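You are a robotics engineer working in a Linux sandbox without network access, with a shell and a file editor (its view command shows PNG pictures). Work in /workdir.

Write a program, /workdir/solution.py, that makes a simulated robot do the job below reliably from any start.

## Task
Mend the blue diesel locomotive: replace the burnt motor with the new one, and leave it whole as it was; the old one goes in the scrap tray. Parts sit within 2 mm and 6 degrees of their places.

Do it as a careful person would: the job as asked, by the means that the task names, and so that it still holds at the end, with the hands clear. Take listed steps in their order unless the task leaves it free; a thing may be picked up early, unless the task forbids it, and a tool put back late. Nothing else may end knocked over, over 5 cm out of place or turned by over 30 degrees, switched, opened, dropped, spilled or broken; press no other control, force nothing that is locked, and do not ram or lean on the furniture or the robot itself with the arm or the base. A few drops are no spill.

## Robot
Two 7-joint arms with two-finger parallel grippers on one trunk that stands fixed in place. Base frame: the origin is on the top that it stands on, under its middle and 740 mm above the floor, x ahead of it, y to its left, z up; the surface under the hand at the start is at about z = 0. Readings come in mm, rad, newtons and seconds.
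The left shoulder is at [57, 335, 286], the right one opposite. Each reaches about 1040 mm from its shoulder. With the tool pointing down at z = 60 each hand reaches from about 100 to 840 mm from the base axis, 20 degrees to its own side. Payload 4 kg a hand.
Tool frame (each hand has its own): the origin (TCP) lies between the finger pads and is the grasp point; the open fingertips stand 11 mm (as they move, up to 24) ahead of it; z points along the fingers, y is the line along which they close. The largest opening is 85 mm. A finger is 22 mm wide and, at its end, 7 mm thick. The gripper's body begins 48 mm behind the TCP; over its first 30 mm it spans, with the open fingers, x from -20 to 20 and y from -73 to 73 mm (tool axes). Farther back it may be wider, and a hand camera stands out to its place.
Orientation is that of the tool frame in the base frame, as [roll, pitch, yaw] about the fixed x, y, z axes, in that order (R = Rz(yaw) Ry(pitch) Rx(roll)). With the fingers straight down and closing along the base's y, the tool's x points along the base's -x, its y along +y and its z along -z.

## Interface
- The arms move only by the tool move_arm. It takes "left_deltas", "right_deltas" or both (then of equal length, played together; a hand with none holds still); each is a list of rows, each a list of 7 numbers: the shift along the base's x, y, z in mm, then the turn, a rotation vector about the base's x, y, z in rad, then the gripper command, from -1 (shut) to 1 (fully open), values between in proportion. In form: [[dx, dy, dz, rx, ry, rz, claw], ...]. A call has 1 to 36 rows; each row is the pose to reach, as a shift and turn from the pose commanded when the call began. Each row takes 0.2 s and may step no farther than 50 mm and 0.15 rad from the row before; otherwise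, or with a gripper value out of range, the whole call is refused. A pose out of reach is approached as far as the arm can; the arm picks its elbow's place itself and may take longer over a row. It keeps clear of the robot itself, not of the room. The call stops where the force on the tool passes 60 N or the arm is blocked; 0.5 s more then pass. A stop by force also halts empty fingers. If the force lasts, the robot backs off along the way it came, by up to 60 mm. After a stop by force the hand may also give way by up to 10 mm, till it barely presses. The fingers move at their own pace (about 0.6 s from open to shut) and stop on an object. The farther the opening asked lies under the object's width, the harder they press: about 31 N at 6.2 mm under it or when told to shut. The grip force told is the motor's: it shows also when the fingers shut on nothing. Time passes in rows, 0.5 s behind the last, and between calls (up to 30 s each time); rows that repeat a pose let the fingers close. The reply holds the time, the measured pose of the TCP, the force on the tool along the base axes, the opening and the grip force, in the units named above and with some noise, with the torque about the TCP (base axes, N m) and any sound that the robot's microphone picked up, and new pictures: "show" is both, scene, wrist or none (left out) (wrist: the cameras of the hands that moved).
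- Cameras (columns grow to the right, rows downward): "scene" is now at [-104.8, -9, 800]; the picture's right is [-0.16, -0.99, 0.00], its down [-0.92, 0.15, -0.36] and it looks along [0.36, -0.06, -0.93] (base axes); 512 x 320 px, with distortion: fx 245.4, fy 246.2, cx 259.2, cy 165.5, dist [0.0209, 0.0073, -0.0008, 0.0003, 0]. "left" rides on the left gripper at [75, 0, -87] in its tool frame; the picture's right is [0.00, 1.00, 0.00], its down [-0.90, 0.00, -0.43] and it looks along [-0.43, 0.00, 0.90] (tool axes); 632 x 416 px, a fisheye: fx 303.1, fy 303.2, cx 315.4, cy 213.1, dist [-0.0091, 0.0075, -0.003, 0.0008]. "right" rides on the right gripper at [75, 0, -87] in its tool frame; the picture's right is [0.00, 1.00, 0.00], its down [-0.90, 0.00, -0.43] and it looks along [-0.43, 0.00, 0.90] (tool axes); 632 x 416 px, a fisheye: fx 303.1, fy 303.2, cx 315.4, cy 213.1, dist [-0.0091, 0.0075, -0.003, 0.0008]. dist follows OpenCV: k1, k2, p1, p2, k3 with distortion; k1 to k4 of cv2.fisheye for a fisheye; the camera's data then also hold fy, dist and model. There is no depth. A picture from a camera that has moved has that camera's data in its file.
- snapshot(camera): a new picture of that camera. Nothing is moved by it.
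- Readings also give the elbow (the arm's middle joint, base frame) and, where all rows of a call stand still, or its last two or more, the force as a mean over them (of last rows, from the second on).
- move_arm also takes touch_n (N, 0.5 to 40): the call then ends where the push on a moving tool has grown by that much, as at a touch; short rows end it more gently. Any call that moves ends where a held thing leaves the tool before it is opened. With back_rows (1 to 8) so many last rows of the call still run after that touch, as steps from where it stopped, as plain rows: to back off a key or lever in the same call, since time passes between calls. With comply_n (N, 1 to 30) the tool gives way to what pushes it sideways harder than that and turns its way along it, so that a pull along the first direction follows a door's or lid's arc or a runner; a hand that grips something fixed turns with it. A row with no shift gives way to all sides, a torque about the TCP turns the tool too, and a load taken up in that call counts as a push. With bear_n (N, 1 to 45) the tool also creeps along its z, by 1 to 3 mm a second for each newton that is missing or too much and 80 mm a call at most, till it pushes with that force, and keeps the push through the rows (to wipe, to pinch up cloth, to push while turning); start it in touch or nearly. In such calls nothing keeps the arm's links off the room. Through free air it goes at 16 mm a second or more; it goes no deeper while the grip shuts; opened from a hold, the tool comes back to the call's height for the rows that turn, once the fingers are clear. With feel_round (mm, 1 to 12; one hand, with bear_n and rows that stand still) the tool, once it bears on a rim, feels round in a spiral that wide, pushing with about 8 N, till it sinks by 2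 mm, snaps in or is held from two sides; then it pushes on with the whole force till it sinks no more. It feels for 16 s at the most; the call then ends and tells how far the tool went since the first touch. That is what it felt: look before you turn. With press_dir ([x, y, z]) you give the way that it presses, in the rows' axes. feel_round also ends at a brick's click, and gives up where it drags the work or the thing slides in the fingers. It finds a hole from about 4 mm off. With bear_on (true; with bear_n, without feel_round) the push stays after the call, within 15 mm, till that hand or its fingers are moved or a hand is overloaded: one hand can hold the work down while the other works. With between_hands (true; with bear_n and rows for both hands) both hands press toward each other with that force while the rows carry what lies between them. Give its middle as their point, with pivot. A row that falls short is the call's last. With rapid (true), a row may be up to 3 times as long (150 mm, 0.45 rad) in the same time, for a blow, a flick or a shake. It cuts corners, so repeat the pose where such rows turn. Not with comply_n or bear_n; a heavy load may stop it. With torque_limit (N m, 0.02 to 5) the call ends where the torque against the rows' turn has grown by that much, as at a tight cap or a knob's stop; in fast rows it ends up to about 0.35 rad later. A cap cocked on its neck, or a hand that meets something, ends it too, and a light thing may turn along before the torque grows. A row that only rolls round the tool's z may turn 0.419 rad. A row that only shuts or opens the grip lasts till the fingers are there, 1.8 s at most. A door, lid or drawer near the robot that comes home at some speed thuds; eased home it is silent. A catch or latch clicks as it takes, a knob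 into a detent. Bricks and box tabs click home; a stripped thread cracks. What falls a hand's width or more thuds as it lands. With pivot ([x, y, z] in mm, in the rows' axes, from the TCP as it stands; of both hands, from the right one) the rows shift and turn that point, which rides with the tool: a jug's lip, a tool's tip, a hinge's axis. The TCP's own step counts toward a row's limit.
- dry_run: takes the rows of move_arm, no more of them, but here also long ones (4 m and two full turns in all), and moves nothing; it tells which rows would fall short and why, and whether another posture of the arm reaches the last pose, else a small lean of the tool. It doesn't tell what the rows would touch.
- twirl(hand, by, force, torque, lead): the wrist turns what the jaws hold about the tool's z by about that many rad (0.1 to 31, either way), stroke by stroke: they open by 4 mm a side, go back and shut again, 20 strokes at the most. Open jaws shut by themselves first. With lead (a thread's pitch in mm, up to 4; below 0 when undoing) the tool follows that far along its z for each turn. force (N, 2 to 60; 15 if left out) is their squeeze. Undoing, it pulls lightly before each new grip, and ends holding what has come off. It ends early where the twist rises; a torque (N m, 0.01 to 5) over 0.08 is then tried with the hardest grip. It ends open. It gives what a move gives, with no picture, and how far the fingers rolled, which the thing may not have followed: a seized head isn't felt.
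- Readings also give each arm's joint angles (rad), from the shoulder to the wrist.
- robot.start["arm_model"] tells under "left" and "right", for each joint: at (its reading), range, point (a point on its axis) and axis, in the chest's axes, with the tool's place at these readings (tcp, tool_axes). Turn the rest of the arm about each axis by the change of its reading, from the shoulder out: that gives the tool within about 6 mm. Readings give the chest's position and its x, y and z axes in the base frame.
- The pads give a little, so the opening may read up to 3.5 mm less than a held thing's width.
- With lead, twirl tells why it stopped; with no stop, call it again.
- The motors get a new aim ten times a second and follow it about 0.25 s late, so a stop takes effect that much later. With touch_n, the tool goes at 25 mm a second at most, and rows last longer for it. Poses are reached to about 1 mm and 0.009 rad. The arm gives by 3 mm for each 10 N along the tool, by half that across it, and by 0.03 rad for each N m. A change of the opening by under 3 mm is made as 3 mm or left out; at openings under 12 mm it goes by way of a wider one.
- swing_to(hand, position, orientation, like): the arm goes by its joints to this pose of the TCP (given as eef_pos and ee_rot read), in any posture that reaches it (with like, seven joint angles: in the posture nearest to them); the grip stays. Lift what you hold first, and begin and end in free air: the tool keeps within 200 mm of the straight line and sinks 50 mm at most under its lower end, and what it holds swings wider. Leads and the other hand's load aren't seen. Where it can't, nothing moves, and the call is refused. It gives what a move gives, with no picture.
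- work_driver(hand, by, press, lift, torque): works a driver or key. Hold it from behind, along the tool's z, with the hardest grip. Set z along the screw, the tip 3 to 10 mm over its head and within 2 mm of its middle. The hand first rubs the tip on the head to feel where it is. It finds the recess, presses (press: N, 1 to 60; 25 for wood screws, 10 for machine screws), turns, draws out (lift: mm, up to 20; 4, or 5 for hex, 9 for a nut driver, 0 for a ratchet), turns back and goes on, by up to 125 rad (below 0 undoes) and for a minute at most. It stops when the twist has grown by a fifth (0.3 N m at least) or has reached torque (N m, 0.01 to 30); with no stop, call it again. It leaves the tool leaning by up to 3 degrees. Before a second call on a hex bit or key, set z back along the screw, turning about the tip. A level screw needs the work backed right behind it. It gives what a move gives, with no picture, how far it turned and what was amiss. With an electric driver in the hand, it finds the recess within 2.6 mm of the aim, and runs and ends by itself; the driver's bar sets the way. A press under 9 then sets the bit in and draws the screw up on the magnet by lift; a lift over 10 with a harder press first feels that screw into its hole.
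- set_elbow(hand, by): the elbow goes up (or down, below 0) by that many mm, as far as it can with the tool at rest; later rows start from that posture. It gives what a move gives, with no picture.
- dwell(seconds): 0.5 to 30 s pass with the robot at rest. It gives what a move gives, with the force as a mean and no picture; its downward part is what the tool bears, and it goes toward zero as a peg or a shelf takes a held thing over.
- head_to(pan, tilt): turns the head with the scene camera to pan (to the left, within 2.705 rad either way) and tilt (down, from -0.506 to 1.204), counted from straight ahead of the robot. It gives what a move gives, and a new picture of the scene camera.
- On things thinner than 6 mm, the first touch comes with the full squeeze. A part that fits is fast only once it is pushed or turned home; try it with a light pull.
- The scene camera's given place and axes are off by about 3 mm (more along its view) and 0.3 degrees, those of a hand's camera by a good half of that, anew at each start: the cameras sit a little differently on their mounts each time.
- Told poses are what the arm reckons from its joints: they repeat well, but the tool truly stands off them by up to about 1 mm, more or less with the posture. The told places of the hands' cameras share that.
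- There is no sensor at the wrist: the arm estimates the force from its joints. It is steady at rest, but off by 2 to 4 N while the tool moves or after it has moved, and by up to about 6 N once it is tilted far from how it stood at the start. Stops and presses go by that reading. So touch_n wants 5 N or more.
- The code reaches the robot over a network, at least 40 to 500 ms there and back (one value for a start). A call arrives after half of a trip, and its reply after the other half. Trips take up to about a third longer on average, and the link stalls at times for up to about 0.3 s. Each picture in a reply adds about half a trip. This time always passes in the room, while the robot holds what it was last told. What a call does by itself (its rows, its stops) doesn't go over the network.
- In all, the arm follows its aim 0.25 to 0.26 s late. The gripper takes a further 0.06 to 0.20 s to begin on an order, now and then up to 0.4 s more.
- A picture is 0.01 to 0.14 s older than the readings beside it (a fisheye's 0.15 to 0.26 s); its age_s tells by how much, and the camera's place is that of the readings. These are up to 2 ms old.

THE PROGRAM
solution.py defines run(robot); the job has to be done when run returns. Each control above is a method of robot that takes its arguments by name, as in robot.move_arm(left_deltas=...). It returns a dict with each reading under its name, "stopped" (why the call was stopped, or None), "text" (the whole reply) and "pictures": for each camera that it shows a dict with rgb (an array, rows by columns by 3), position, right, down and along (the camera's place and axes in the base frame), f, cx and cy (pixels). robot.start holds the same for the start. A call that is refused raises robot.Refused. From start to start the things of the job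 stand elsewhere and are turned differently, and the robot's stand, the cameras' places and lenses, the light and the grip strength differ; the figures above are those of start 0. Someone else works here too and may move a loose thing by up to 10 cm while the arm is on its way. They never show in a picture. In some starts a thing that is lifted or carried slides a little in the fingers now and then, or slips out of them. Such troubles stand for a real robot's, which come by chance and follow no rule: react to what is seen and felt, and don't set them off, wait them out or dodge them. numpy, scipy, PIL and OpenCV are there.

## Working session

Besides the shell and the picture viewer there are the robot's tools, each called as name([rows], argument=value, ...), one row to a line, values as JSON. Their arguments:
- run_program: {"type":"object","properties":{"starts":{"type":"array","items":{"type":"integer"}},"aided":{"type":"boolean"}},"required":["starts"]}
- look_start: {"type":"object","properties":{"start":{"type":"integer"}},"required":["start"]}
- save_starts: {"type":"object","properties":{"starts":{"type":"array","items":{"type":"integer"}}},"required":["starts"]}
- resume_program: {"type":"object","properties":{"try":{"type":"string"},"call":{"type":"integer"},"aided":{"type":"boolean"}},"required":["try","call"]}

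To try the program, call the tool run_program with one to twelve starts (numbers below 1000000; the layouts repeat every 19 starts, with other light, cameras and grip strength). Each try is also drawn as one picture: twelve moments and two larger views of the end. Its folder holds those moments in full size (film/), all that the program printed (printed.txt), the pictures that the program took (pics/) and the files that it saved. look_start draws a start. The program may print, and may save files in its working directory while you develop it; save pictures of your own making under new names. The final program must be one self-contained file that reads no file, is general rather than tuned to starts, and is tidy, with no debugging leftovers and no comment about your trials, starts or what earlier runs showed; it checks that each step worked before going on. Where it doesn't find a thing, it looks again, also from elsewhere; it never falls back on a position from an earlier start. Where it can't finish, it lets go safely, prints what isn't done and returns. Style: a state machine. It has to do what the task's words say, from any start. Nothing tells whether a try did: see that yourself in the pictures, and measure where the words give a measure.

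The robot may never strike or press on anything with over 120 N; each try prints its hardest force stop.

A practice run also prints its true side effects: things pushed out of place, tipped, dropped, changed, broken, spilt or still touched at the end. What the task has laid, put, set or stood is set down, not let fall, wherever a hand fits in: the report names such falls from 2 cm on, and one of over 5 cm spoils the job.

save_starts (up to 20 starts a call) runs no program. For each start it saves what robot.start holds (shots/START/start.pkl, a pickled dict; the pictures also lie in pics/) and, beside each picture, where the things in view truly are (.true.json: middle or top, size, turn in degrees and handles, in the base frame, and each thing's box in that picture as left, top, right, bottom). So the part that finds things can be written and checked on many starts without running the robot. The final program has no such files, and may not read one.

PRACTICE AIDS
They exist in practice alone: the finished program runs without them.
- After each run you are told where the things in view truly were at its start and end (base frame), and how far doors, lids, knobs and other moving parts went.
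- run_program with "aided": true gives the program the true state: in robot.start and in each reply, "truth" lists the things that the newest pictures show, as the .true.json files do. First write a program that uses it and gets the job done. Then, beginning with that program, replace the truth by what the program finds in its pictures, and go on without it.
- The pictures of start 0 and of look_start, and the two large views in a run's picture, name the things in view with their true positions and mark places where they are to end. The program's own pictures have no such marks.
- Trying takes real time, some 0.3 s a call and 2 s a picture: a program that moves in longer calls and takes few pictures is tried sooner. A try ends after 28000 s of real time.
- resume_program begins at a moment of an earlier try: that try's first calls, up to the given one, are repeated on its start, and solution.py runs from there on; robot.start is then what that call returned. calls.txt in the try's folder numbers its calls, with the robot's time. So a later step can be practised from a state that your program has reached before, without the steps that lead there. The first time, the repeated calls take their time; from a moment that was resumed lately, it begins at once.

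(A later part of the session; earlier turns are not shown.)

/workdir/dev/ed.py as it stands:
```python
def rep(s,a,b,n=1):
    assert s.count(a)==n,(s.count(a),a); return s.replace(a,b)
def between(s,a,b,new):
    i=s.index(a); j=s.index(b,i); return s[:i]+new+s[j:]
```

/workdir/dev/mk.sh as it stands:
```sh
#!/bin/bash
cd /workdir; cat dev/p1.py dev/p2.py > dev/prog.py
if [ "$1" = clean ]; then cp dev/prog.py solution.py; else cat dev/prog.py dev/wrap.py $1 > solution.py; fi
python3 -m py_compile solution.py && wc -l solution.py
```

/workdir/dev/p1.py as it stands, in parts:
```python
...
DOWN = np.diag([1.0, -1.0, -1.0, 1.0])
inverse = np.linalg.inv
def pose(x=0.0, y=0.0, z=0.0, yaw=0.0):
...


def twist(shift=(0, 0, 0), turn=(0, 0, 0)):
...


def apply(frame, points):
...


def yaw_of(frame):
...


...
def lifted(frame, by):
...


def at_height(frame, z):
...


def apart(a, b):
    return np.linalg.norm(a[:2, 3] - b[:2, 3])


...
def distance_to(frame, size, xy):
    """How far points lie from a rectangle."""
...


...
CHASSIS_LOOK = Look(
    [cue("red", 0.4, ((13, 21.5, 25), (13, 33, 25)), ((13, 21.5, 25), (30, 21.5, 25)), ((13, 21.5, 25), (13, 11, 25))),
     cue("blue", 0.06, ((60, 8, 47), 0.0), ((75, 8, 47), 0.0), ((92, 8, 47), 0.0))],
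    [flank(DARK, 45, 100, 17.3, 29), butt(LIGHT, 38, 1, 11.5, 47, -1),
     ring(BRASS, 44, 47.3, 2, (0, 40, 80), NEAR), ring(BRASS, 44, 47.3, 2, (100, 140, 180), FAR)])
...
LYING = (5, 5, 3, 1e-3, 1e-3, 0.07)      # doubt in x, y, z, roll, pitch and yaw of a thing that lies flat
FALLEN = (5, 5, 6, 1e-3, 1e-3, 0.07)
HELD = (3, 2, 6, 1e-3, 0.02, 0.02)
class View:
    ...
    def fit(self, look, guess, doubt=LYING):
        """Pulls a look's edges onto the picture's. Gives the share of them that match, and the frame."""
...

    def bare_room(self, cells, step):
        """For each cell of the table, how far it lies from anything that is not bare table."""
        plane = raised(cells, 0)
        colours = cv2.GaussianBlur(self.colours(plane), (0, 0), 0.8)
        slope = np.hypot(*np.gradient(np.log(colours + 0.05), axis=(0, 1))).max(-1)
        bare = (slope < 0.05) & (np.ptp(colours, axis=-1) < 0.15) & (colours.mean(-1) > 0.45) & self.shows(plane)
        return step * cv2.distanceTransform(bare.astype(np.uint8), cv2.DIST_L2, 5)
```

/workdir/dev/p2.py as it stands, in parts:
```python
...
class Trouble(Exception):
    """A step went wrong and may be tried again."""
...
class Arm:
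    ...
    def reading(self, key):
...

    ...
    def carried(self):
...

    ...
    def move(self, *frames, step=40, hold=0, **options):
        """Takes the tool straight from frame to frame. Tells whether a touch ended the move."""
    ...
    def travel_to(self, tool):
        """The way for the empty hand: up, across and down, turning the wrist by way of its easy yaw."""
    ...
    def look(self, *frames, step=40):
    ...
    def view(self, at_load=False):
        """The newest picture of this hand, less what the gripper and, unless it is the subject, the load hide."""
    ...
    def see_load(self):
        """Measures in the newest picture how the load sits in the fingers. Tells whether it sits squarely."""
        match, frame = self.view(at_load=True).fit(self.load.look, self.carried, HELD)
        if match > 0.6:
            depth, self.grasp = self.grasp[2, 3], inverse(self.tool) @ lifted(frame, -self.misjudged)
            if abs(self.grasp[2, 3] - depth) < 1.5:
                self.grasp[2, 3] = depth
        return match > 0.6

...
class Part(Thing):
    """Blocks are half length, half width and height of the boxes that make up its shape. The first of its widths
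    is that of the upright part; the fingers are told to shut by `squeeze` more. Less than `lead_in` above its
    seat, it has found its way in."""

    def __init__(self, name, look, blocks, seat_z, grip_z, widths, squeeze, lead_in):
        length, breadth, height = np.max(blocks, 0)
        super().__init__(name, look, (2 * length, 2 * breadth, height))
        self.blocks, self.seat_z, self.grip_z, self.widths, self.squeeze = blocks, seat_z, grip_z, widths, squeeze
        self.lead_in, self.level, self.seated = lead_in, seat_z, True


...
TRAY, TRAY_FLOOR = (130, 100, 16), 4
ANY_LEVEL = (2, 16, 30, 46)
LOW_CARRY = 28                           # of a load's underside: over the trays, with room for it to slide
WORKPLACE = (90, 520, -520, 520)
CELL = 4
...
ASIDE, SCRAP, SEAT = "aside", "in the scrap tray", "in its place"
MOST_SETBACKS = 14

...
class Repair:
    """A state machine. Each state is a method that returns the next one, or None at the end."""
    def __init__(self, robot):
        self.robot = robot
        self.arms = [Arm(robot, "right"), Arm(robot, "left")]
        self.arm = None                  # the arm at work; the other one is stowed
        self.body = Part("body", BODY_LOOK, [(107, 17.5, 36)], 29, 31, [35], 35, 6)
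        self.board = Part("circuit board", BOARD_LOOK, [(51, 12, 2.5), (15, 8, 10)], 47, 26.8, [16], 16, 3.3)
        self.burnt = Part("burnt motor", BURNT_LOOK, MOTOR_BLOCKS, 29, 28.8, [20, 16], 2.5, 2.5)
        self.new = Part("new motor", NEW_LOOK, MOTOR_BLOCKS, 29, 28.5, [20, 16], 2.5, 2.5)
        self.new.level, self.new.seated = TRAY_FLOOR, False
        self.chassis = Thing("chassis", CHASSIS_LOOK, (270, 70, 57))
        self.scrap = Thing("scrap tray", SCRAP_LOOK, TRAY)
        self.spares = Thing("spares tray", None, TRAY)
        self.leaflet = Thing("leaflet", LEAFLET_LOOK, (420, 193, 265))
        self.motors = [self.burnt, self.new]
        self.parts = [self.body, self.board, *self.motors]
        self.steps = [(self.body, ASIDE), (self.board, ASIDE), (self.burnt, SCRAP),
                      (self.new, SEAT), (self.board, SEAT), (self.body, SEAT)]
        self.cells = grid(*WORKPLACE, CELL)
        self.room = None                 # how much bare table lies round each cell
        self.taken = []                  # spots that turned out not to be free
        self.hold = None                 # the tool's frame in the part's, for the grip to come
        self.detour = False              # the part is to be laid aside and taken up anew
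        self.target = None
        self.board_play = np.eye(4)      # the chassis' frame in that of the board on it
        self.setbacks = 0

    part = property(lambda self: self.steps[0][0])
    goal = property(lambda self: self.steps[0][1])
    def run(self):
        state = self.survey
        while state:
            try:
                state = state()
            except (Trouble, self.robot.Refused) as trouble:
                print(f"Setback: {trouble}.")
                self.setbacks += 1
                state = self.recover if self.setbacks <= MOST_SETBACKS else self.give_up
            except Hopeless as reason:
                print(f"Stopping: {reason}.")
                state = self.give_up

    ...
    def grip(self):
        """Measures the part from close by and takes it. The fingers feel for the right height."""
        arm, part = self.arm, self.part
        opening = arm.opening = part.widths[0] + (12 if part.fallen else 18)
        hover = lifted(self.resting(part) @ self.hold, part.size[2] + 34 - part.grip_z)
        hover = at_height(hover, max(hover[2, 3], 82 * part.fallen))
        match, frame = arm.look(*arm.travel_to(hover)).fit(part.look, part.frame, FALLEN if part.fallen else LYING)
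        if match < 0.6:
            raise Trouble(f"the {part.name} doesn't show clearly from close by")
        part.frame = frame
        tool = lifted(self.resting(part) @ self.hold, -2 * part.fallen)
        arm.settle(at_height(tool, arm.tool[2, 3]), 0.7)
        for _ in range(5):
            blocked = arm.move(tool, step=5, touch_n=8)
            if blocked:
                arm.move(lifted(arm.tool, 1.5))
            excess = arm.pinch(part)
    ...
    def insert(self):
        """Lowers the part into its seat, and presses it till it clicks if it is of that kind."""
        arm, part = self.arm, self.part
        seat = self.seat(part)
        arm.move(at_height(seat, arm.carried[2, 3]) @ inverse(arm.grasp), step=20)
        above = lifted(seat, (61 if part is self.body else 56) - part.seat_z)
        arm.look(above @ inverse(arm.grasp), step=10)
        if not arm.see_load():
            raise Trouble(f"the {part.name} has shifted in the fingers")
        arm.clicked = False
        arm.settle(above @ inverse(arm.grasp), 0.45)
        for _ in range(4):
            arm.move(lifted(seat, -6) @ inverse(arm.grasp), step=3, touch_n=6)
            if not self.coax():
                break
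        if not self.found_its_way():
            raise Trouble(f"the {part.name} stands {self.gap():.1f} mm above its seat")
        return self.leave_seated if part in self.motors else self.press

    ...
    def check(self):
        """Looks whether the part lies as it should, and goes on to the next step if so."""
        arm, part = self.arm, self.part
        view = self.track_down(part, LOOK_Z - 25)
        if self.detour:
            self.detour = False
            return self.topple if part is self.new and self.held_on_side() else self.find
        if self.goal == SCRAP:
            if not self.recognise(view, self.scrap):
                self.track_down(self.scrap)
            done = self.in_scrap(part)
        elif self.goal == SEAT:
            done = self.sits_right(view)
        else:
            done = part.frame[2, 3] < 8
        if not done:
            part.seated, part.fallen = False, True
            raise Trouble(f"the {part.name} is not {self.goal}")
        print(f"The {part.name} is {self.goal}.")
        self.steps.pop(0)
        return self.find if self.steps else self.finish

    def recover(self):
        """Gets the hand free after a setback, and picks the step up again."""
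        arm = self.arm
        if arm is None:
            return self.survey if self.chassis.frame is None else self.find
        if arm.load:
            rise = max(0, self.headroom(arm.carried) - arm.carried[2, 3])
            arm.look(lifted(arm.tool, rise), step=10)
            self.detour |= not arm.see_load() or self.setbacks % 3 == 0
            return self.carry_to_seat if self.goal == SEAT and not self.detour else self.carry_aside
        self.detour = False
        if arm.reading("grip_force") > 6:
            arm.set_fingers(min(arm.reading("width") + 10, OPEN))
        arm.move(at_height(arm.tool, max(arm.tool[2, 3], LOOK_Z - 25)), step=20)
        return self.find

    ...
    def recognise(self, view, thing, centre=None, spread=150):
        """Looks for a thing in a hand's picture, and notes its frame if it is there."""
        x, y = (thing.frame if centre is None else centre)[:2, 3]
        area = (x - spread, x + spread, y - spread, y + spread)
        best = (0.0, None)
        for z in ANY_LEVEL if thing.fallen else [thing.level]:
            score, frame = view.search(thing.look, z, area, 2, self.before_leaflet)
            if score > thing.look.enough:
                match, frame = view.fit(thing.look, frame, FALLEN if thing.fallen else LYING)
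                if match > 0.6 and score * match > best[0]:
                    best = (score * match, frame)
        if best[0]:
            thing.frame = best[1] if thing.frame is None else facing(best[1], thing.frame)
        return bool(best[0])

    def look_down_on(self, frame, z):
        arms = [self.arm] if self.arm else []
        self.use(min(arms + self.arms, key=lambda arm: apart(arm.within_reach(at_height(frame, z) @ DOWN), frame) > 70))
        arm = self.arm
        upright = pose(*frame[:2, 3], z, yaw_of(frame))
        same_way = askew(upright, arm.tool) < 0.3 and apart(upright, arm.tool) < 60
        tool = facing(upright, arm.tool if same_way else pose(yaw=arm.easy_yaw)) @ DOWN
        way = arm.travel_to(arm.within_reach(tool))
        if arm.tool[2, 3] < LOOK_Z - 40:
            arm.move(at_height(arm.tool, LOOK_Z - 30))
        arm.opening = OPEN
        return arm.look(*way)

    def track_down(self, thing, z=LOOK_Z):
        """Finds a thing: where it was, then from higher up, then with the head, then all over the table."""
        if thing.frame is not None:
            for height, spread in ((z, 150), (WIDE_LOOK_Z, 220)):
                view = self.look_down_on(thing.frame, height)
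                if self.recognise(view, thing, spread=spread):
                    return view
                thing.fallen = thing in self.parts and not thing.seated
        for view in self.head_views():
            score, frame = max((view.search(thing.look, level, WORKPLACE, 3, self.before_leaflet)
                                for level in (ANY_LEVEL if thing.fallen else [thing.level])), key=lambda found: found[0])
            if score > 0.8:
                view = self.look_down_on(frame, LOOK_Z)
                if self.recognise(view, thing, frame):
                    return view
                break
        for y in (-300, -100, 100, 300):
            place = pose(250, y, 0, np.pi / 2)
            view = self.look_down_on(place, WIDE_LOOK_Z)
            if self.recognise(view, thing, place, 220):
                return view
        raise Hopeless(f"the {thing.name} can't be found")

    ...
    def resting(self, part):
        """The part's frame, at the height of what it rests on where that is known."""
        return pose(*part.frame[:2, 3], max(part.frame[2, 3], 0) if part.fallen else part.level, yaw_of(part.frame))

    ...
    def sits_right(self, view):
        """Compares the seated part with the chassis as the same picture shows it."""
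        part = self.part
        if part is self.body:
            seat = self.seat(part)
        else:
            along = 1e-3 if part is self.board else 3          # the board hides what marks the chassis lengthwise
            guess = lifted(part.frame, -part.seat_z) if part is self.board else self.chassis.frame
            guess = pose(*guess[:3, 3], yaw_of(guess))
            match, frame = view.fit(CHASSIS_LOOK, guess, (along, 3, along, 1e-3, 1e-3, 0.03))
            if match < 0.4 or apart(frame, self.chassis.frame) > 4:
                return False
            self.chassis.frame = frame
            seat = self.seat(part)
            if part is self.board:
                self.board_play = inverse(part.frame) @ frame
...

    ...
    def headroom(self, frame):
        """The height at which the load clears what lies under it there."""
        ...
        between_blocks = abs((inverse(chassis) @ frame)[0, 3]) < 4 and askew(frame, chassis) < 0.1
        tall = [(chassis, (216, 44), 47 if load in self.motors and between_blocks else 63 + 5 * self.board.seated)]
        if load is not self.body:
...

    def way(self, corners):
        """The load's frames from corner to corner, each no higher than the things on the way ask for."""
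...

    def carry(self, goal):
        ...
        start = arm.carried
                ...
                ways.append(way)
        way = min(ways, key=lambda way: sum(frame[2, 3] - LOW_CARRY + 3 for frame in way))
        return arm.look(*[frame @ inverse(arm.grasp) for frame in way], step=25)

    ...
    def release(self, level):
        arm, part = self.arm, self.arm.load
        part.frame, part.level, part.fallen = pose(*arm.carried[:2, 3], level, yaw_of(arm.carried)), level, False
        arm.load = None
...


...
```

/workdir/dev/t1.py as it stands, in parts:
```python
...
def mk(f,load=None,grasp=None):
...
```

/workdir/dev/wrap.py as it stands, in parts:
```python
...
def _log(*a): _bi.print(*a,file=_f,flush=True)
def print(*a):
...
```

```bash
cd /workdir && cp dev/p1.py dev/p1_019.py && cp dev/p2.py dev/p2_019.py && cat > dev/e20.py <<'E'
import sys; sys.path.insert(0,'dev')
from ed import *
s=open('dev/p1.py').read()
s=rep(s,"FALLEN = (5, 5, 6, 1e-3, 1e-3, 0.07)","FALLEN = (5, 5, 6, 1e-3, 0.06, 0.07)")
s=rep(s,'''    def bare_room(self''','''    def measure(self, thing, guess):
        """Fits a thing that lies about there. If it has fallen, one of its ends may be propped up."""
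        if not thing.fallen:
            return self.fit(thing.look, guess)
        fits = [self.fit(thing.look, flat(guess) @ twist(turn=(0, pitch, 0)), FALLEN) for pitch in (0, 0.25, -0.25)]
        return max(fits, key=lambda fit: fit[0] - 0.4 * abs(fit[1][2, 0]))

    def bare_room(self''')
s=rep(s,'''def apart(a, b):''','''def flat(frame):
    return pose(*frame[:3, 3], yaw_of(frame))


def apart(a, b):''')
open('dev/p1.py','w').write(s)

s=open('dev/p2.py').read()
s=rep(s,'''        match, frame = self.view(at_load=True).fit(self.load.look, self.carried, HELD)
        if match > 0.6:
''','''        view = self.view(at_load=True)
        match, frame = view.fit(self.load.look, self.carried, HELD)
        if match < 0.6 or frame[2, 3] < self.carried[2, 3] - 6:
            slid = view.fit(self.load.look, lifted(self.carried, -0.7 * self.load.sag), HELD)
            match, frame = slid if slid[0] > max(match - 0.05, 0.7) else (match, frame)
        if match > 0.6:
''')
s=rep(s,'''    seat, it has found its way in."""

    def __init__(self, name, look, blocks, seat_z, grip_z, widths, squeeze, lead_in):''','''    seat, it has found its way in. It is carried high enough to slide down in the fingers by `sag`."""

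    def __init__(self, name, look, blocks, seat_z, grip_z, widths, squeeze, lead_in, sag=11):''')
s=rep(s,"self.lead_in, self.level, self.seated = lead_in, seat_z, True","self.lead_in, self.sag, self.level, self.seated = lead_in, sag, seat_z, True")
s=rep(s,"LOW_CARRY = 28                           # of a load's underside: over the trays, with room for it to slide\n","")
s=rep(s,"MOST_SETBACKS = 14","MOST_SETBACKS = 20")
s=rep(s,"29, 31, [35], 35, 6)","29, 31, [35], 35, 6, sag=20)")
s=rep(s,"        self.setbacks = 0\n","        self.setbacks = 0\n        self.retries = 0                 # the setbacks since the last step was done\n")
s=rep(s,"                self.setbacks += 1\n","                self.setbacks, self.retries = self.setbacks + 1, self.retries + 1\n")
s=rep(s,"match, frame = arm.look(*arm.travel_to(hover)).fit(part.look, part.frame, FALLEN if part.fallen else LYING)","match, frame = arm.look(*arm.travel_to(hover)).measure(part, part.frame)")
s=rep(s,"        if match < 0.6:\n            raise Trouble(f\"the {part.name} doesn't","        if match < (0.45 if part.fallen else 0.6):\n            raise Trouble(f\"the {part.name} doesn't")
s=rep(s,'''        arm.move(at_height(seat, arm.carried[2, 3]) @ inverse(arm.grasp), step=20)
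''','''        height = max(self.headroom(seat), self.headroom(arm.carried))
        if arm.carried[2, 3] < height - 3:
            arm.move(lifted(arm.tool, height - arm.carried[2, 3]), step=10)
        if arm.move(at_height(seat, height) @ inverse(arm.grasp), step=5, touch_n=7):
            raise Trouble(f"the {part.name} met something on its way over the chassis")
''')
s=rep(s,"        self.steps.pop(0)\n","        self.steps.pop(0)\n        self.retries = 0\n")
s=rep(s,"self.setbacks % 3 == 0","self.retries % 3 == 0")
s=rep(s,'''        self.detour = False
        if arm.reading("grip_force") > 6:''','''        self.detour = False
        self.part.fallen |= self.retries >= 3 and not self.part.seated
        if arm.reading("grip_force") > 6:''')
s=rep(s,'''                match, frame = view.fit(thing.look, frame, FALLEN if thing.fallen else LYING)
                if match > 0.6 and''','''                match, frame = view.measure(thing, frame)
                if match > (0.45 if score > 0.9 else 0.6) and''')
s=rep(s,'''                    return view
                thing.fallen = thing in self.parts and not thing.seated
''','''                    return view
            thing.fallen = thing in self.parts and not thing.seated
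''')
s=between(s,"        tall = [(chassis, (216, 44), 47","    def way(self",'''        top = 36 if load in self.motors and between_blocks else 57 if self.board.seated else 52
        tall = [(chassis, (216, 44), top)] + [(self.body.frame, self.body.size, 36)] * (load is not self.body)
        near = [height for place, size, height in tall if distance_to(place, size, spine).min() < load.size[1] / 2 + 20]
        return max([TRAY[2] + 1] + near) + load.sag + 12 * load.fallen

''')
s=rep(s,"sum(frame[2, 3] - LOW_CARRY + 3 for frame in way)","sum(frame[2, 3] - 25 for frame in way)")
s=rep(s,"            guess = pose(*guess[:3, 3], yaw_of(guess))\n            match, frame = view.fit(CHASSIS_LOOK, guess,","            match, frame = view.fit(CHASSIS_LOOK, flat(guess),")
s=rep(s,"return pose(*part.frame[:2, 3], max(part.frame[2, 3], 0) if part.fallen else part.level, yaw_of(part.frame))","return at_height(flat(part.frame), max(part.frame[2, 3], 0) if part.fallen else part.level)")
s=rep(s,"pose(*arm.carried[:2, 3], level, yaw_of(arm.carried)), level, False","at_height(flat(arm.carried), level), level, False")
s=rep(s,"upright = pose(*frame[:2, 3], z, yaw_of(frame))","upright = at_height(flat(frame), z)")
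open('dev/p2.py','w').write(s)
E
python3 dev/e20.py && dev/mk.sh && cat > dev/t5.py <<'E'
import sys,glob,pickle,time; sys.path.insert(0,'dev')
from t1 import *
J=Repair(type('R',(),{'start':None}))
p,a=mk('runs/019_start35/56_carry_to_seat_body.pkl',J.body,None)
a.grasp=inverse(pose(z=31.5)@DOWN); print(a.see_load(),a.grasp[:3,3],a.carried[2,3],p['T']['locomotive body'])
for k in (22,23,26,27,29,32,35):
    f=glob.glob(f'runs/019_start34/{k}_*')[0]; p,a=mk(f); v=a.view()
    J.new.fallen=True; J.new.frame=pose(290,-212,0,-1.7); t=time.time()
    print(k,J.recognise(v,J.new),apply(J.new.frame,(0,0,8))-p['T']['new motor']['centre'],np.degrees(np.arcsin(J.new.frame[2,0])).round(),round(time.time()-t,2))
E
python3 dev/t5.py
```

```text
1220 solution.py
True [-1.5  0.7 41.6] 57.66894225344431 {'name': 'locomotive body', 'centre': [258.0, 83.0, 73.0], 'size': [214.0, 35.0, 36.0], 'yaw': -76.0, 'tilt': 1, 'foot_top_z': [53.0, 93.0]}
22 True [ 1.1 -4.  -7.2] -14.0 0.98
23 True [ 0.9 -2.9 -9.4] -15.0 1.1
26 True [ 0.8 -2.9 -5.7] -13.0 1.11
27 True [ 0.7 -2.6 -6.6] -13.0 1.02
29 True [ 0.8 -3.4 -5.7] -12.0 0.93
32 True [ 0.8 -3.7 -6.1] -12.0 0.98
35 True [ 1.1 -2.7 -5.3] -12.0 1.05
```

```bash
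cd /workdir && cat > dev/x5.py <<'E'

_run0=run
def run(robot):
    g=np.random.default_rng(int(abs(robot.start['left_eef_pos'][0]*1000+robot.start['right_eef_pos'][1]*10))+_SEED)
    all_=[('body','carry_aside',0.0,0.5),('circuit','carry_aside',0.0,0.6),('burnt','carry_to_scrap',0.0,0.9),('new','carry_to_seat',0.0,1.0),('circuit','carry_to_seat',0.4,1.0),('body','carry_to_seat',0.4,1.0)]
    for i in sorted(g.choice(6,3,replace=False)):
        n,s,a,b=all_[i]; _DROP.append((n,(s,),round(g.uniform(a,b),2),0))
    _log('DROPS',_DROP)
    _run0(robot)
_SEED=0
E
dev/mk.sh dev/x5.py
```

```text
1230 solution.py
```

run_program(starts=[0,1,3,4,5,6,7,8,9,10,11,13], aided=true)

```text
start 0: the program ran to its end; ended at 300 s after 118 calls; force stops 0; side effects: none; picture: runs/020_start0/film.png
truly, at the start (base frame, mm): service stand middle [251.0, 31.0, 12.0], turned -134.0 degrees; new motor middle [312.0, -281.0, 12.0], turned -76.0 degrees; diesel chassis middle [251.0, 31.0, 33.0], turned -134.0 degrees; locomotive body middle [251.0, 31.0, 47.0], turned -134.0 degrees; diesel scrap top [280.0, 245.0, 4.0], turned -103.0 degrees; locomotive leaflet middle [572.0, -53.0, 133.0], turned -82.0 degrees; spares tray middle [312.0, -281.0, 8.0], turned -76.0 degrees; scrap tray middle [280.0, 245.0, 8.0], turned -103.0 degrees
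truly, at the end (base frame, mm): service stand middle [251.0, 31.0, 12.0], turned -134.0 degrees; new motor middle [251.0, 31.0, 37.0], turned -134.0 degrees; diesel chassis middle [251.0, 31.0, 33.0], turned -134.0 degrees; circuit board middle [191.0, 60.0, 9.0], turned -160.0 degrees; locomotive body middle [356.0, -65.0, 18.0], turned -114.0 degrees; burnt motor middle [284.0, 242.0, 12.0], turned -102.0 degrees; diesel scrap top [280.0, 245.0, 4.0], turned -103.0 degrees; green t-shirt middle [315.0, 644.0, 34.0], its own corners (two of the hem, then the upper outer ends) [[293.0, 614.0, 1.0], [303.0, 672.0, 1.0], [283.0, 739.0, 1.0], [359.0, 594.0, 1.0]], the middle of its top edge [320.0, 679.0, 60.0], 18% lying open; red t-shirt middle [74.0, 666.0, 34.0], its own corners (two of the hem, then the upper outer ends) [[96.0, 696.0, 1.0], [87.0, 638.0, 1.0], [106.0, 571.0, 1.0], [31.0, 716.0, 1.0]], the middle of its top edge [70.0, 631.0, 60.0], 17% lying open; spares tray middle [312.0, -281.0, 8.0], turned -76.0 degrees
129.7 Setback: the new motor slipped out of the fingers.
135.9 Setback: the body leaves no room to take the new motor.
241.6 Setback: the circuit board slipped out of the fingers.
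289.2 Stopping: the circuit board can't be found.
299.6 Not done: circuit board in its place; body in its place.
left: 2 t 299.6

start 1: the program ran to its end; ended at 92 s after 31 calls; force stops 0; side effects: none; picture: runs/020_start1/film.png
truly, at the start (base frame, mm): service stand middle [210.0, 1.0, 12.0], turned -35.0 degrees; new motor middle [322.0, -270.0, 12.0], turned -84.0 degrees; diesel chassis middle [210.0, 1.0, 33.0], turned -35.0 degrees; locomotive body middle [210.0, 1.0, 47.0], turned -35.0 degrees; diesel scrap top [325.0, 299.0, 4.0], turned -87.0 degrees; locomotive leaflet middle [548.0, 27.0, 133.0], turned -91.0 degrees; spares tray middle [322.0, -270.0, 8.0], turned -84.0 degrees; scrap tray middle [325.0, 299.0, 8.0], turned -87.0 degrees
truly, at the end (base frame, mm): service stand middle [209.0, 1.0, 12.0], turned -35.0 degrees; new motor middle [322.0, -270.0, 12.0], turned -84.0 degrees; diesel chassis middle [209.0, 1.0, 33.0], turned -35.0 degrees; circuit board middle [209.0, 1.0, 52.0], turned -35.0 degrees; locomotive body middle [276.0, 96.0, 18.0], turned -35.0 degrees; diesel scrap top [325.0, 299.0, 4.0], turned -87.0 degrees; green t-shirt middle [315.0, 644.0, 34.0], its own corners (two of the hem, then the upper outer ends) [[293.0, 614.0, 1.0], [303.0, 672.0, 1.0], [283.0, 739.0, 1.0], [359.0, 594.0, 1.0]], the middle of its top edge [320.0, 679.0, 60.0], 18% lying open; red t-shirt middle [74.0, 666.0, 34.0], its own corners (two of the hem, then the upper outer ends) [[96.0, 696.0, 1.0], [87.0, 638.0, 1.0], [106.0, 571.0, 1.0], [31.0, 716.0, 1.0]], the middle of its top edge [70.0, 631.0, 60.0], 17% lying open; scrap tray middle [325.0, 299.0, 8.0], turned -87.0 degrees; spares tray middle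 [322.0, -270.0, 8.0], turned -84.0 degrees
36.2 Setback: the body slipped out of the fingers.
83.0 Stopping: the body can't be found.
91.8 Not done: body aside; circuit board aside; burnt motor in the scrap tray; new motor in its place; circuit board in its place; body in its place.
left: 6 t 91.8

start 3: the program ran to its end; ended at 298 s after 124 calls; force stops 0; side effects: none; picture: runs/020_start3/film.png
truly, at the start (base frame, mm): service stand middle [266.0, -56.0, 12.0], turned -104.0 degrees; new motor middle [268.0, -347.0, 12.0], turned -74.0 degrees; diesel chassis middle [266.0, -56.0, 33.0], turned -104.0 degrees; locomotive body middle [266.0, -56.0, 47.0], turned -104.0 degrees; diesel scrap top [265.0, 217.0, 4.0], turned -62.0 degrees; locomotive leaflet middle [519.0, -33.0, 133.0], turned -104.0 degrees; scrap tray middle [265.0, 217.0, 8.0], turned -62.0 degrees; spares tray middle [268.0, -347.0, 8.0], turned -74.0 degrees
truly, at the end (base frame, mm): service stand middle [266.0, -56.0, 12.0], turned -104.0 degrees; new motor middle [266.0, -56.0, 37.0], turned -104.0 degrees; diesel chassis middle [266.0, -56.0, 33.0], turned -104.0 degrees; circuit board middle [322.0, -41.0, 9.0], turned -93.0 degrees; locomotive body middle [173.0, 17.0, 18.0], turned -104.0 degrees; burnt motor middle [270.0, 215.0, 12.0], turned -63.0 degrees; diesel scrap top [265.0, 217.0, 4.0], turned -62.0 degrees; green t-shirt middle [265.0, 594.0, 34.0], its own corners (two of the hem, then the upper outer ends) [[243.0, 564.0, 1.0], [253.0, 622.0, 1.0], [233.0, 689.0, 1.0], [309.0, 544.0, 1.0]], the middle of its top edge [270.0, 629.0, 60.0], 18% lying open; red t-shirt middle [24.0, 616.0, 34.0], its own corners (two of the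 hem, then the upper outer ends) [[46.0, 646.0, 1.0], [37.0, 588.0, 1.0], [56.0, 521.0, 1.0], [-19.0, 666.0, 1.0]], the middle of its top edge [20.0, 581.0, 60.0], 17% lying open; spares tray middle [269.0, -347.0, 8.0], turned -74.0 degrees
157.4 Setback: the new motor slipped out of the fingers.
245.1 Setback: the circuit board slipped out of the fingers.
288.4 Stopping: the circuit board can't be found.
297.6 Not done: circuit board in its place; body in its place.
left: 2 t 297.6

start 4: the program ran to its end; ended at 293 s after 157 calls; force stops 0; side effects: none; picture: runs/020_start4/film.png
truly, at the start (base frame, mm): service stand middle [269.0, 7.0, 12.0], turned -99.0 degrees; new motor middle [311.0, -250.0, 12.0], turned -93.0 degrees; diesel chassis middle [269.0, 7.0, 33.0], turned -99.0 degrees; locomotive body middle [269.0, 7.0, 47.0], turned -99.0 degrees; diesel scrap top [280.0, 240.0, 4.0], turned -95.0 degrees; locomotive leaflet middle [507.0, 14.0, 133.0], turned -97.0 degrees; scrap tray middle [280.0, 240.0, 8.0], turned -95.0 degrees; spares tray middle [311.0, -250.0, 8.0], turned -93.0 degrees
truly, at the end (base frame, mm): service stand middle [269.0, 7.0, 12.0], turned -99.0 degrees; new motor middle [269.0, 8.0, 37.0], turned -99.0 degrees; diesel chassis middle [269.0, 7.0, 33.0], turned -99.0 degrees; locomotive body middle [269.0, 7.0, 47.0], turned -99.0 degrees; burnt motor middle [283.0, 250.0, 12.0], turned -97.0 degrees; diesel scrap top [281.0, 242.0, 4.0], turned -96.0 degrees; green t-shirt middle [315.0, 644.0, 34.0], its own corners (two of the hem, then the upper outer ends) [[293.0, 614.0, 1.0], [303.0, 672.0, 1.0], [283.0, 739.0, 1.0], [359.0, 594.0, 1.0]], the middle of its top edge [320.0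, 679.0, 60.0], 18% lying open; red t-shirt middle [74.0, 666.0, 34.0], its own corners (two of the hem, then the upper outer ends) [[96.0, 696.0, 1.0], [87.0, 638.0, 1.0], [106.0, 571.0, 1.0], [31.0, 716.0, 1.0]], the middle of its top edge [70.0, 631.0, 60.0], 17% lying open
87.5 Setback: the burnt motor slipped out of the fingers.
131.8 Setback: the new motor slipped out of the fingers.
198.1 Setback: the circuit board slipped out of the fingers.
left: 0 t 293.2

start 5: the program ran to its end; ended at 373 s after 187 calls; force stops 0; side effects: none; picture: runs/020_start5/film.png
truly, at the start (base frame, mm): service stand middle [273.0, 7.0, 12.0], turned -85.0 degrees; new motor middle [221.0, -264.0, 12.0], turned -108.0 degrees; diesel chassis middle [273.0, 7.0, 33.0], turned -85.0 degrees; locomotive body middle [273.0, 7.0, 47.0], turned -85.0 degrees; diesel scrap top [207.0, 238.0, 4.0], turned -77.0 degrees; locomotive leaflet middle [452.0, 14.0, 133.0], turned -96.0 degrees; scrap tray middle [207.0, 238.0, 8.0], turned -77.0 degrees; spares tray middle [221.0, -264.0, 8.0], turned -108.0 degrees
truly, at the end (base frame, mm): service stand middle [273.0, 7.0, 12.0], turned -85.0 degrees; diesel chassis middle [273.0, 7.0, 33.0], turned -85.0 degrees; locomotive body middle [273.0, 7.0, 47.0], turned -85.0 degrees; burnt motor middle [208.0, 245.0, 12.0], turned -78.0 degrees; diesel scrap top [207.0, 238.0, 4.0], turned -77.0 degrees; green t-shirt middle [215.0, 644.0, 34.0], its own corners (two of the hem, then the upper outer ends) [[193.0, 614.0, 1.0], [203.0, 672.0, 1.0], [183.0, 739.0, 1.0], [259.0, 594.0, 1.0]], the middle of its top edge [220.0, 679.0, 60.0], 18% lying open; red t-shirt middle [-26.0, 666.0, 34.0],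 its own corners (two of the hem, then the upper outer ends) [[-4.0, 696.0, 1.0], [-13.0, 638.0, 1.0], [6.0, 571.0, 1.0], [-69.0, 716.0, 1.0]], the middle of its top edge [-30.0, 631.0, 60.0], 17% lying open; spares tray middle [221.0, -264.0, 8.0], turned -108.0 degrees
37.8 Setback: the body slipped out of the fingers.
151.4 Setback: the new motor slipped out of the fingers.
157.2 Setback: the body leaves no room to take the new motor.
174.0 Setback: the body slipped out of the fingers.
305.0 Setback: the body slipped out of the fingers.
left: 0 t 373.1

start 6: the program ran to its end; ended at 310 s after 126 calls; force stops 0; side effects: none; picture: runs/020_start6/film.png
truly, at the start (base frame, mm): service stand middle [248.0, 21.0, 12.0], turned -128.0 degrees; new motor middle [318.0, -287.0, 12.0], turned -76.0 degrees; diesel chassis middle [248.0, 21.0, 33.0], turned -128.0 degrees; locomotive body middle [248.0, 21.0, 47.0], turned -128.0 degrees; diesel scrap top [313.0, 261.0, 4.0], turned -94.0 degrees; locomotive leaflet middle [567.0, 47.0, 133.0], turned -76.0 degrees; scrap tray middle [313.0, 261.0, 8.0], turned -94.0 degrees; spares tray middle [318.0, -287.0, 8.0], turned -76.0 degrees
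truly, at the end (base frame, mm): service stand middle [248.0, 21.0, 12.0], turned -128.0 degrees; new motor middle [248.0, 21.0, 37.0], turned -129.0 degrees; diesel chassis middle [248.0, 21.0, 33.0], turned -128.0 degrees; circuit board middle [199.0, 42.0, 5.0], turned -97.0 degrees; locomotive body middle [398.0, -115.0, 18.0], turned -68.0 degrees; burnt motor middle [315.0, 265.0, 12.0], turned -96.0 degrees; diesel scrap top [313.0, 261.0, 4.0], turned -94.0 degrees; green t-shirt middle [315.0, 644.0, 34.0], its own corners (two of the hem, then the upper outer ends) [[293.0, 614.0, 1.0], [303.0, 672.0, 1.0], [283.0, 739.0, 1.0], [359.0, 594.0, 1.0]], the middle of its top edge [320.0, 679.0, 60.0], 18% lying open; red t-shirt middle [74.0, 666.0, 34.0], its own corners (two of the hem, then the upper outer ends) [[96.0, 696.0, 1.0], [87.0, 638.0, 1.0], [106.0, 571.0, 1.0], [31.0, 716.0, 1.0]], the middle of its top edge [70.0, 631.0, 60.0], 17% lying open; spares tray middle [318.0, -287.0, 8.0], turned -76.0 degrees; scrap tray middle [313.0, 261.0, 8.0], turned -94.0 degrees
130.4 Setback: the new motor slipped out of the fingers.
137.1 Setback: the body leaves no room to take the new motor.
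250.9 Setback: the circuit board slipped out of the fingers.
300.3 Stopping: the circuit board can't be found.
309.9 Not done: circuit board in its place; body in its place.
left: 2 t 309.9

start 7: the program ran to its end; ended at 92 s after 32 calls; force stops 0; side effects: none; picture: runs/020_start7/film.png
truly, at the start (base frame, mm): service stand middle [321.0, -9.0, 12.0], turned -94.0 degrees; new motor middle [270.0, -250.0, 12.0], turned -90.0 degrees; diesel chassis middle [321.0, -9.0, 33.0], turned -94.0 degrees; locomotive body middle [321.0, -9.0, 47.0], turned -94.0 degrees; diesel scrap top [310.0, 233.0, 4.0], turned -94.0 degrees; locomotive leaflet middle [520.0, 14.0, 133.0], turned -100.0 degrees; spares tray middle [270.0, -250.0, 8.0], turned -90.0 degrees; scrap tray middle [310.0, 233.0, 8.0], turned -94.0 degrees
truly, at the end (base frame, mm): service stand middle [321.0, -9.0, 12.0], turned -94.0 degrees; new motor middle [270.0, -250.0, 12.0], turned -90.0 degrees; diesel chassis middle [321.0, -9.0, 33.0], turned -94.0 degrees; circuit board middle [321.0, -9.0, 52.0], turned -94.0 degrees; locomotive body middle [218.0, -3.0, 18.0], turned -102.0 degrees; burnt motor middle [321.0, -9.0, 37.0], turned -94.0 degrees; diesel scrap top [310.0, 233.0, 4.0], turned -94.0 degrees; green t-shirt middle [265.0, 644.0, 34.0], its own corners (two of the hem, then the upper outer ends) [[243.0, 614.0, 1.0], [253.0, 672.0, 1.0], [233.0, 739.0, 1.0], [309.0, 594.0, 1.0]], the middle of its top edge [270.0, 679.0, 60.0], 18% lying open; red t-shirt middle [24.0, 666.0, 34.0], its own corners (two of the hem, then the upper outer ends) [[46.0, 696.0, 1.0], [37.0, 638.0, 1.0], [56.0, 571.0, 1.0], [-19.0, 716.0, 1.0]], the middle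 of its top edge [20.0, 631.0, 60.0], 17% lying open; spares tray middle [270.0, -250.0, 8.0], turned -90.0 degrees
38.2 Setback: the body slipped out of the fingers.
82.0 Stopping: the body can't be found.
91.9 Not done: body aside; circuit board aside; burnt motor in the scrap tray; new motor in its place; circuit board in its place; body in its place.
left: 6 t 91.9

start 8: the program ran to its end; ended at 123 s after 43 calls; force stops 0; side effects: none; picture: runs/020_start8/film.png
truly, at the start (base frame, mm): service stand middle [239.0, -62.0, 12.0], turned -80.0 degrees; new motor middle [219.0, -317.0, 12.0], turned -84.0 degrees; diesel chassis middle [239.0, -62.0, 33.0], turned -80.0 degrees; locomotive body middle [239.0, -62.0, 47.0], turned -80.0 degrees; diesel scrap top [230.0, 202.0, 4.0], turned -110.0 degrees; locomotive leaflet middle [465.0, -39.0, 133.0], turned -102.0 degrees; spares tray middle [219.0, -317.0, 8.0], turned -84.0 degrees
truly, at the end (base frame, mm): service stand middle [239.0, -62.0, 12.0], turned -80.0 degrees; new motor middle [219.0, -317.0, 12.0], turned -84.0 degrees; diesel chassis middle [239.0, -62.0, 33.0], turned -80.0 degrees; circuit board middle [186.0, -79.0, 5.0], turned -107.0 degrees; locomotive body middle [341.0, 147.0, 18.0], turned -100.0 degrees; burnt motor middle [239.0, -62.0, 37.0], turned -80.0 degrees; diesel scrap top [230.0, 202.0, 4.0], turned -110.0 degrees; green t-shirt middle [215.0, 594.0, 34.0], its own corners (two of the hem, then the upper outer ends) [[193.0, 564.0, 1.0], [203.0, 622.0, 1.0], [183.0, 689.0, 1.0], [259.0, 544.0, 1.0]], the middle of its top edge [220.0, 629.0, 60.0], 18% lying open; red t-shirt middle [-26.0, 616.0, 34.0], its own corners (two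 of the hem, then the upper outer ends) [[-4.0, 646.0, 1.0], [-13.0, 588.0, 1.0], [6.0, 521.0, 1.0], [-69.0, 666.0, 1.0]], the middle of its top edge [-30.0, 581.0, 60.0], 17% lying open; spares tray middle [219.0, -317.0, 8.0], turned -84.0 degrees
71.5 Setback: the circuit board slipped out of the fingers.
114.2 Stopping: the circuit board can't be found.
122.7 Not done: circuit board aside; burnt motor in the scrap tray; new motor in its place; circuit board in its place; body in its place.
left: 5 t 122.7

start 9: the program ran to its end; ended at 262 s after 129 calls; force stops 0; side effects: none; picture: runs/020_start9/film.png
truly, at the start (base frame, mm): service stand middle [289.0, 19.0, 12.0], turned -142.0 degrees; new motor middle [317.0, -255.0, 12.0], turned -91.0 degrees; diesel chassis middle [289.0, 19.0, 33.0], turned -142.0 degrees; locomotive body middle [289.0, 19.0, 47.0], turned -142.0 degrees; diesel scrap top [317.0, 278.0, 4.0], turned -80.0 degrees; locomotive leaflet middle [569.0, 14.0, 133.0], turned -93.0 degrees; scrap tray middle [317.0, 278.0, 8.0], turned -80.0 degrees; spares tray middle [317.0, -255.0, 8.0], turned -91.0 degrees
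truly, at the end (base frame, mm): service stand middle [289.0, 19.0, 12.0], turned -142.0 degrees; new motor middle [289.0, 19.0, 37.0], turned -142.0 degrees; diesel chassis middle [289.0, 19.0, 33.0], turned -142.0 degrees; circuit board middle [289.0, 19.0, 52.0], turned -142.0 degrees; locomotive body middle [364.0, -100.0, 18.0], turned -144.0 degrees; burnt motor middle [321.0, 282.0, 12.0], turned -78.0 degrees; diesel scrap top [317.0, 278.0, 4.0], turned -80.0 degrees; green t-shirt middle [315.0, 644.0, 34.0], its own corners (two of the hem, then the upper outer ends) [[293.0, 614.0, 1.0], [303.0, 672.0, 1.0], [283.0, 739.0, 1.0], [359.0, 594.0, 1.0]], the middle of its top edge [320.0, 679.0, 60.0], 18% lying open; red t-shirt middle [74.0, 666.0, 34.0], its own corners (two of the hem, then the upper outer ends) [[96.0, 696.0, 1.0], [87.0, 638.0, 1.0], [106.0, 571.0, 1.0], [31.0, 716.0, 1.0]], the middle of its top edge [70.0, 631.0, 60.0], 17% lying open; scrap tray middle [317.0, 278.0, 8.0], turned -80.0 degrees; spares tray middle [317.0, -256.0, 8.0], turned -91.0 degrees
37.1 Setback: the body slipped out of the fingers.
102.6 Setback: the burnt motor slipped out of the fingers.
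205.9 Setback: the body slipped out of the fingers.
252.5 Stopping: the body can't be found.
261.7 Not done: body in its place.
left: 1 t 261.7

start 10: the program ran to its end; ended at 232 s after 101 calls; force stops 0; side effects: none; picture: runs/020_start10/film.png
truly, at the start (base frame, mm): service stand middle [216.0, 53.0, 12.0], turned -109.0 degrees; new motor middle [220.0, -200.0, 12.0], turned -90.0 degrees; diesel chassis middle [216.0, 53.0, 33.0], turned -109.0 degrees; locomotive body middle [216.0, 53.0, 47.0], turned -109.0 degrees; diesel scrap top [271.0, 299.0, 4.0], turned -95.0 degrees; locomotive leaflet middle [456.0, 23.0, 133.0], turned -92.0 degrees; scrap tray middle [271.0, 299.0, 8.0], turned -95.0 degrees; spares tray middle [220.0, -200.0, 8.0], turned -90.0 degrees
truly, at the end (base frame, mm): service stand middle [216.0, 53.0, 12.0], turned -109.0 degrees; new motor middle [216.0, 53.0, 37.0], turned -109.0 degrees; diesel chassis middle [216.0, 53.0, 33.0], turned -109.0 degrees; circuit board middle [142.0, 63.0, 5.0], turned -126.0 degrees; locomotive body middle [317.0, -408.0, 18.0], turned -89.0 degrees; burnt motor middle [264.0, 307.0, 12.0], turned -96.0 degrees; diesel scrap top [271.0, 299.0, 4.0], turned -95.0 degrees; green t-shirt middle [215.0, 694.0, 34.0], its own corners (two of the hem, then the upper outer ends) [[193.0, 664.0, 1.0], [203.0, 722.0, 1.0], [183.0, 789.0, 1.0], [259.0, 644.0, 1.0]], the middle of its top edge [220.0, 729.0, 60.0], 18% lying open; red t-shirt middle [-25.0, 716.0, 34.0], its own corners (two of the hem, then the upper outer ends) [[-3.0, 746.0, 1.0], [-13.0, 688.0, 1.0], [7.0, 621.0, 1.0], [-69.0, 766.0, 1.0]], the middle of its top edge [-30.0, 681.0, 60.0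], 17% lying open; scrap tray middle [271.0, 299.0, 8.0], turned -95.0 degrees
83.3 Setback: the burnt motor slipped out of the fingers.
180.9 Setback: the circuit board slipped out of the fingers.
223.2 Stopping: the circuit board can't be found.
231.8 Not done: circuit board in its place; body in its place.
left: 2 t 231.8

start 11: the program ran to its end; ended at 185 s after 53 calls; force stops 0; side effects: none; picture: runs/020_start11/film.png
truly, at the start (base frame, mm): service stand middle [290.0, 0.0, 12.0], turned -72.0 degrees; new motor middle [266.0, -246.0, 12.0], turned -97.0 degrees; diesel chassis middle [290.0, 0.0, 33.0], turned -72.0 degrees; locomotive body middle [290.0, 0.0, 47.0], turned -72.0 degrees; diesel scrap top [215.0, 241.0, 4.0], turned -97.0 degrees; locomotive leaflet middle [509.0, 8.0, 133.0], turned -81.0 degrees; spares tray middle [266.0, -246.0, 8.0], turned -97.0 degrees; scrap tray middle [215.0, 241.0, 8.0], turned -97.0 degrees
truly, at the end (base frame, mm): service stand middle [290.0, 0.0, 12.0], turned -72.0 degrees; new motor middle [266.0, -246.0, 12.0], turned -97.0 degrees; diesel chassis middle [290.0, 0.0, 33.0], turned -72.0 degrees; circuit board middle [290.0, 0.0, 52.0], turned -72.0 degrees; locomotive body middle [161.0, -63.0, 18.0], turned -66.0 degrees; burnt motor middle [290.0, 0.0, 37.0], turned -72.0 degrees; diesel scrap top [215.0, 241.0, 4.0], turned -97.0 degrees; green t-shirt middle [265.0, 644.0, 34.0], its own corners (two of the hem, then the upper outer ends) [[243.0, 614.0, 1.0], [253.0, 672.0, 1.0], [233.0, 739.0, 1.0], [309.0, 594.0, 1.0]], the middle of its top edge [270.0, 679.0, 60.0], 18% lying open; red t-shirt middle [24.0, 666.0, 34.0], its own corners (two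 of the hem, then the upper outer ends) [[46.0, 696.0, 1.0], [37.0, 638.0, 1.0], [56.0, 571.0, 1.0], [-19.0, 716.0, 1.0]], the middle of its top edge [20.0, 631.0, 60.0], 17% lying open; spares tray middle [266.0, -246.0, 8.0], turned -97.0 degrees
38.8 Setback: the body slipped out of the fingers.
122.3 Setback: the body doesn't show clearly from close by.
175.7 Stopping: the body can't be found.
184.5 Not done: body aside; circuit board aside; burnt motor in the scrap tray; new motor in its place; circuit board in its place; body in its place.
left: 6 t 184.5

start 13: the program ran to its end; ended at 97 s after 31 calls; force stops 0; side effects: diesel body is still touched; picture: runs/020_start13/film.png
truly, at the start (base frame, mm): service stand middle [186.0, 31.0, 12.0], turned -48.0 degrees; new motor middle [215.0, -253.0, 12.0], turned -67.0 degrees; diesel chassis middle [186.0, 31.0, 33.0], turned -48.0 degrees; locomotive body middle [186.0, 31.0, 47.0], turned -48.0 degrees; diesel scrap top [237.0, 280.0, 4.0], turned -100.0 degrees; locomotive leaflet middle [420.0, 60.0, 133.0], turned -91.0 degrees; scrap tray middle [237.0, 280.0, 8.0], turned -100.0 degrees; spares tray middle [215.0, -253.0, 8.0], turned -67.0 degrees
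truly, at the end (base frame, mm): service stand middle [186.0, 31.0, 12.0], turned -48.0 degrees; new motor middle [215.0, -253.0, 12.0], turned -67.0 degrees; diesel chassis middle [186.0, 31.0, 33.0], turned -48.0 degrees; circuit board middle [186.0, 31.0, 52.0], turned -48.0 degrees; locomotive body middle [133.0, -36.0, 18.0], turned -44.0 degrees; diesel scrap top [237.0, 280.0, 4.0], turned -100.0 degrees; green t-shirt middle [215.0, 644.0, 34.0], its own corners (two of the hem, then the upper outer ends) [[193.0, 614.0, 1.0], [203.0, 672.0, 1.0], [183.0, 739.0, 1.0], [259.0, 594.0, 1.0]], the middle of its top edge [220.0, 679.0, 60.0], 18% lying open; red t-shirt middle [-25.0, 666.0, 34.0], its own corners (two of the hem, then the upper outer ends) [[-3.0, 696.0, 1.0], [-13.0, 638.0, 1.0], [7.0, 571.0, 1.0], [-69.0, 716.0, 1.0]], the middle of its top edge [-30.0, 631.0, 60.0], 17% lying open; scrap tray middle [237.0, 280.0, 8.0], turned -100.0 degrees; spares tray middle [215.0, -253.0, 8.0], turned -67.0 degrees
38.9 Setback: the body slipped out of the fingers.
88.1 Stopping: the body can't be found.
97.0 Not done: body aside; circuit board aside; burnt motor in the scrap tray; new motor in its place; circuit board in its place; body in its place.
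left: 6 t 97.0
```

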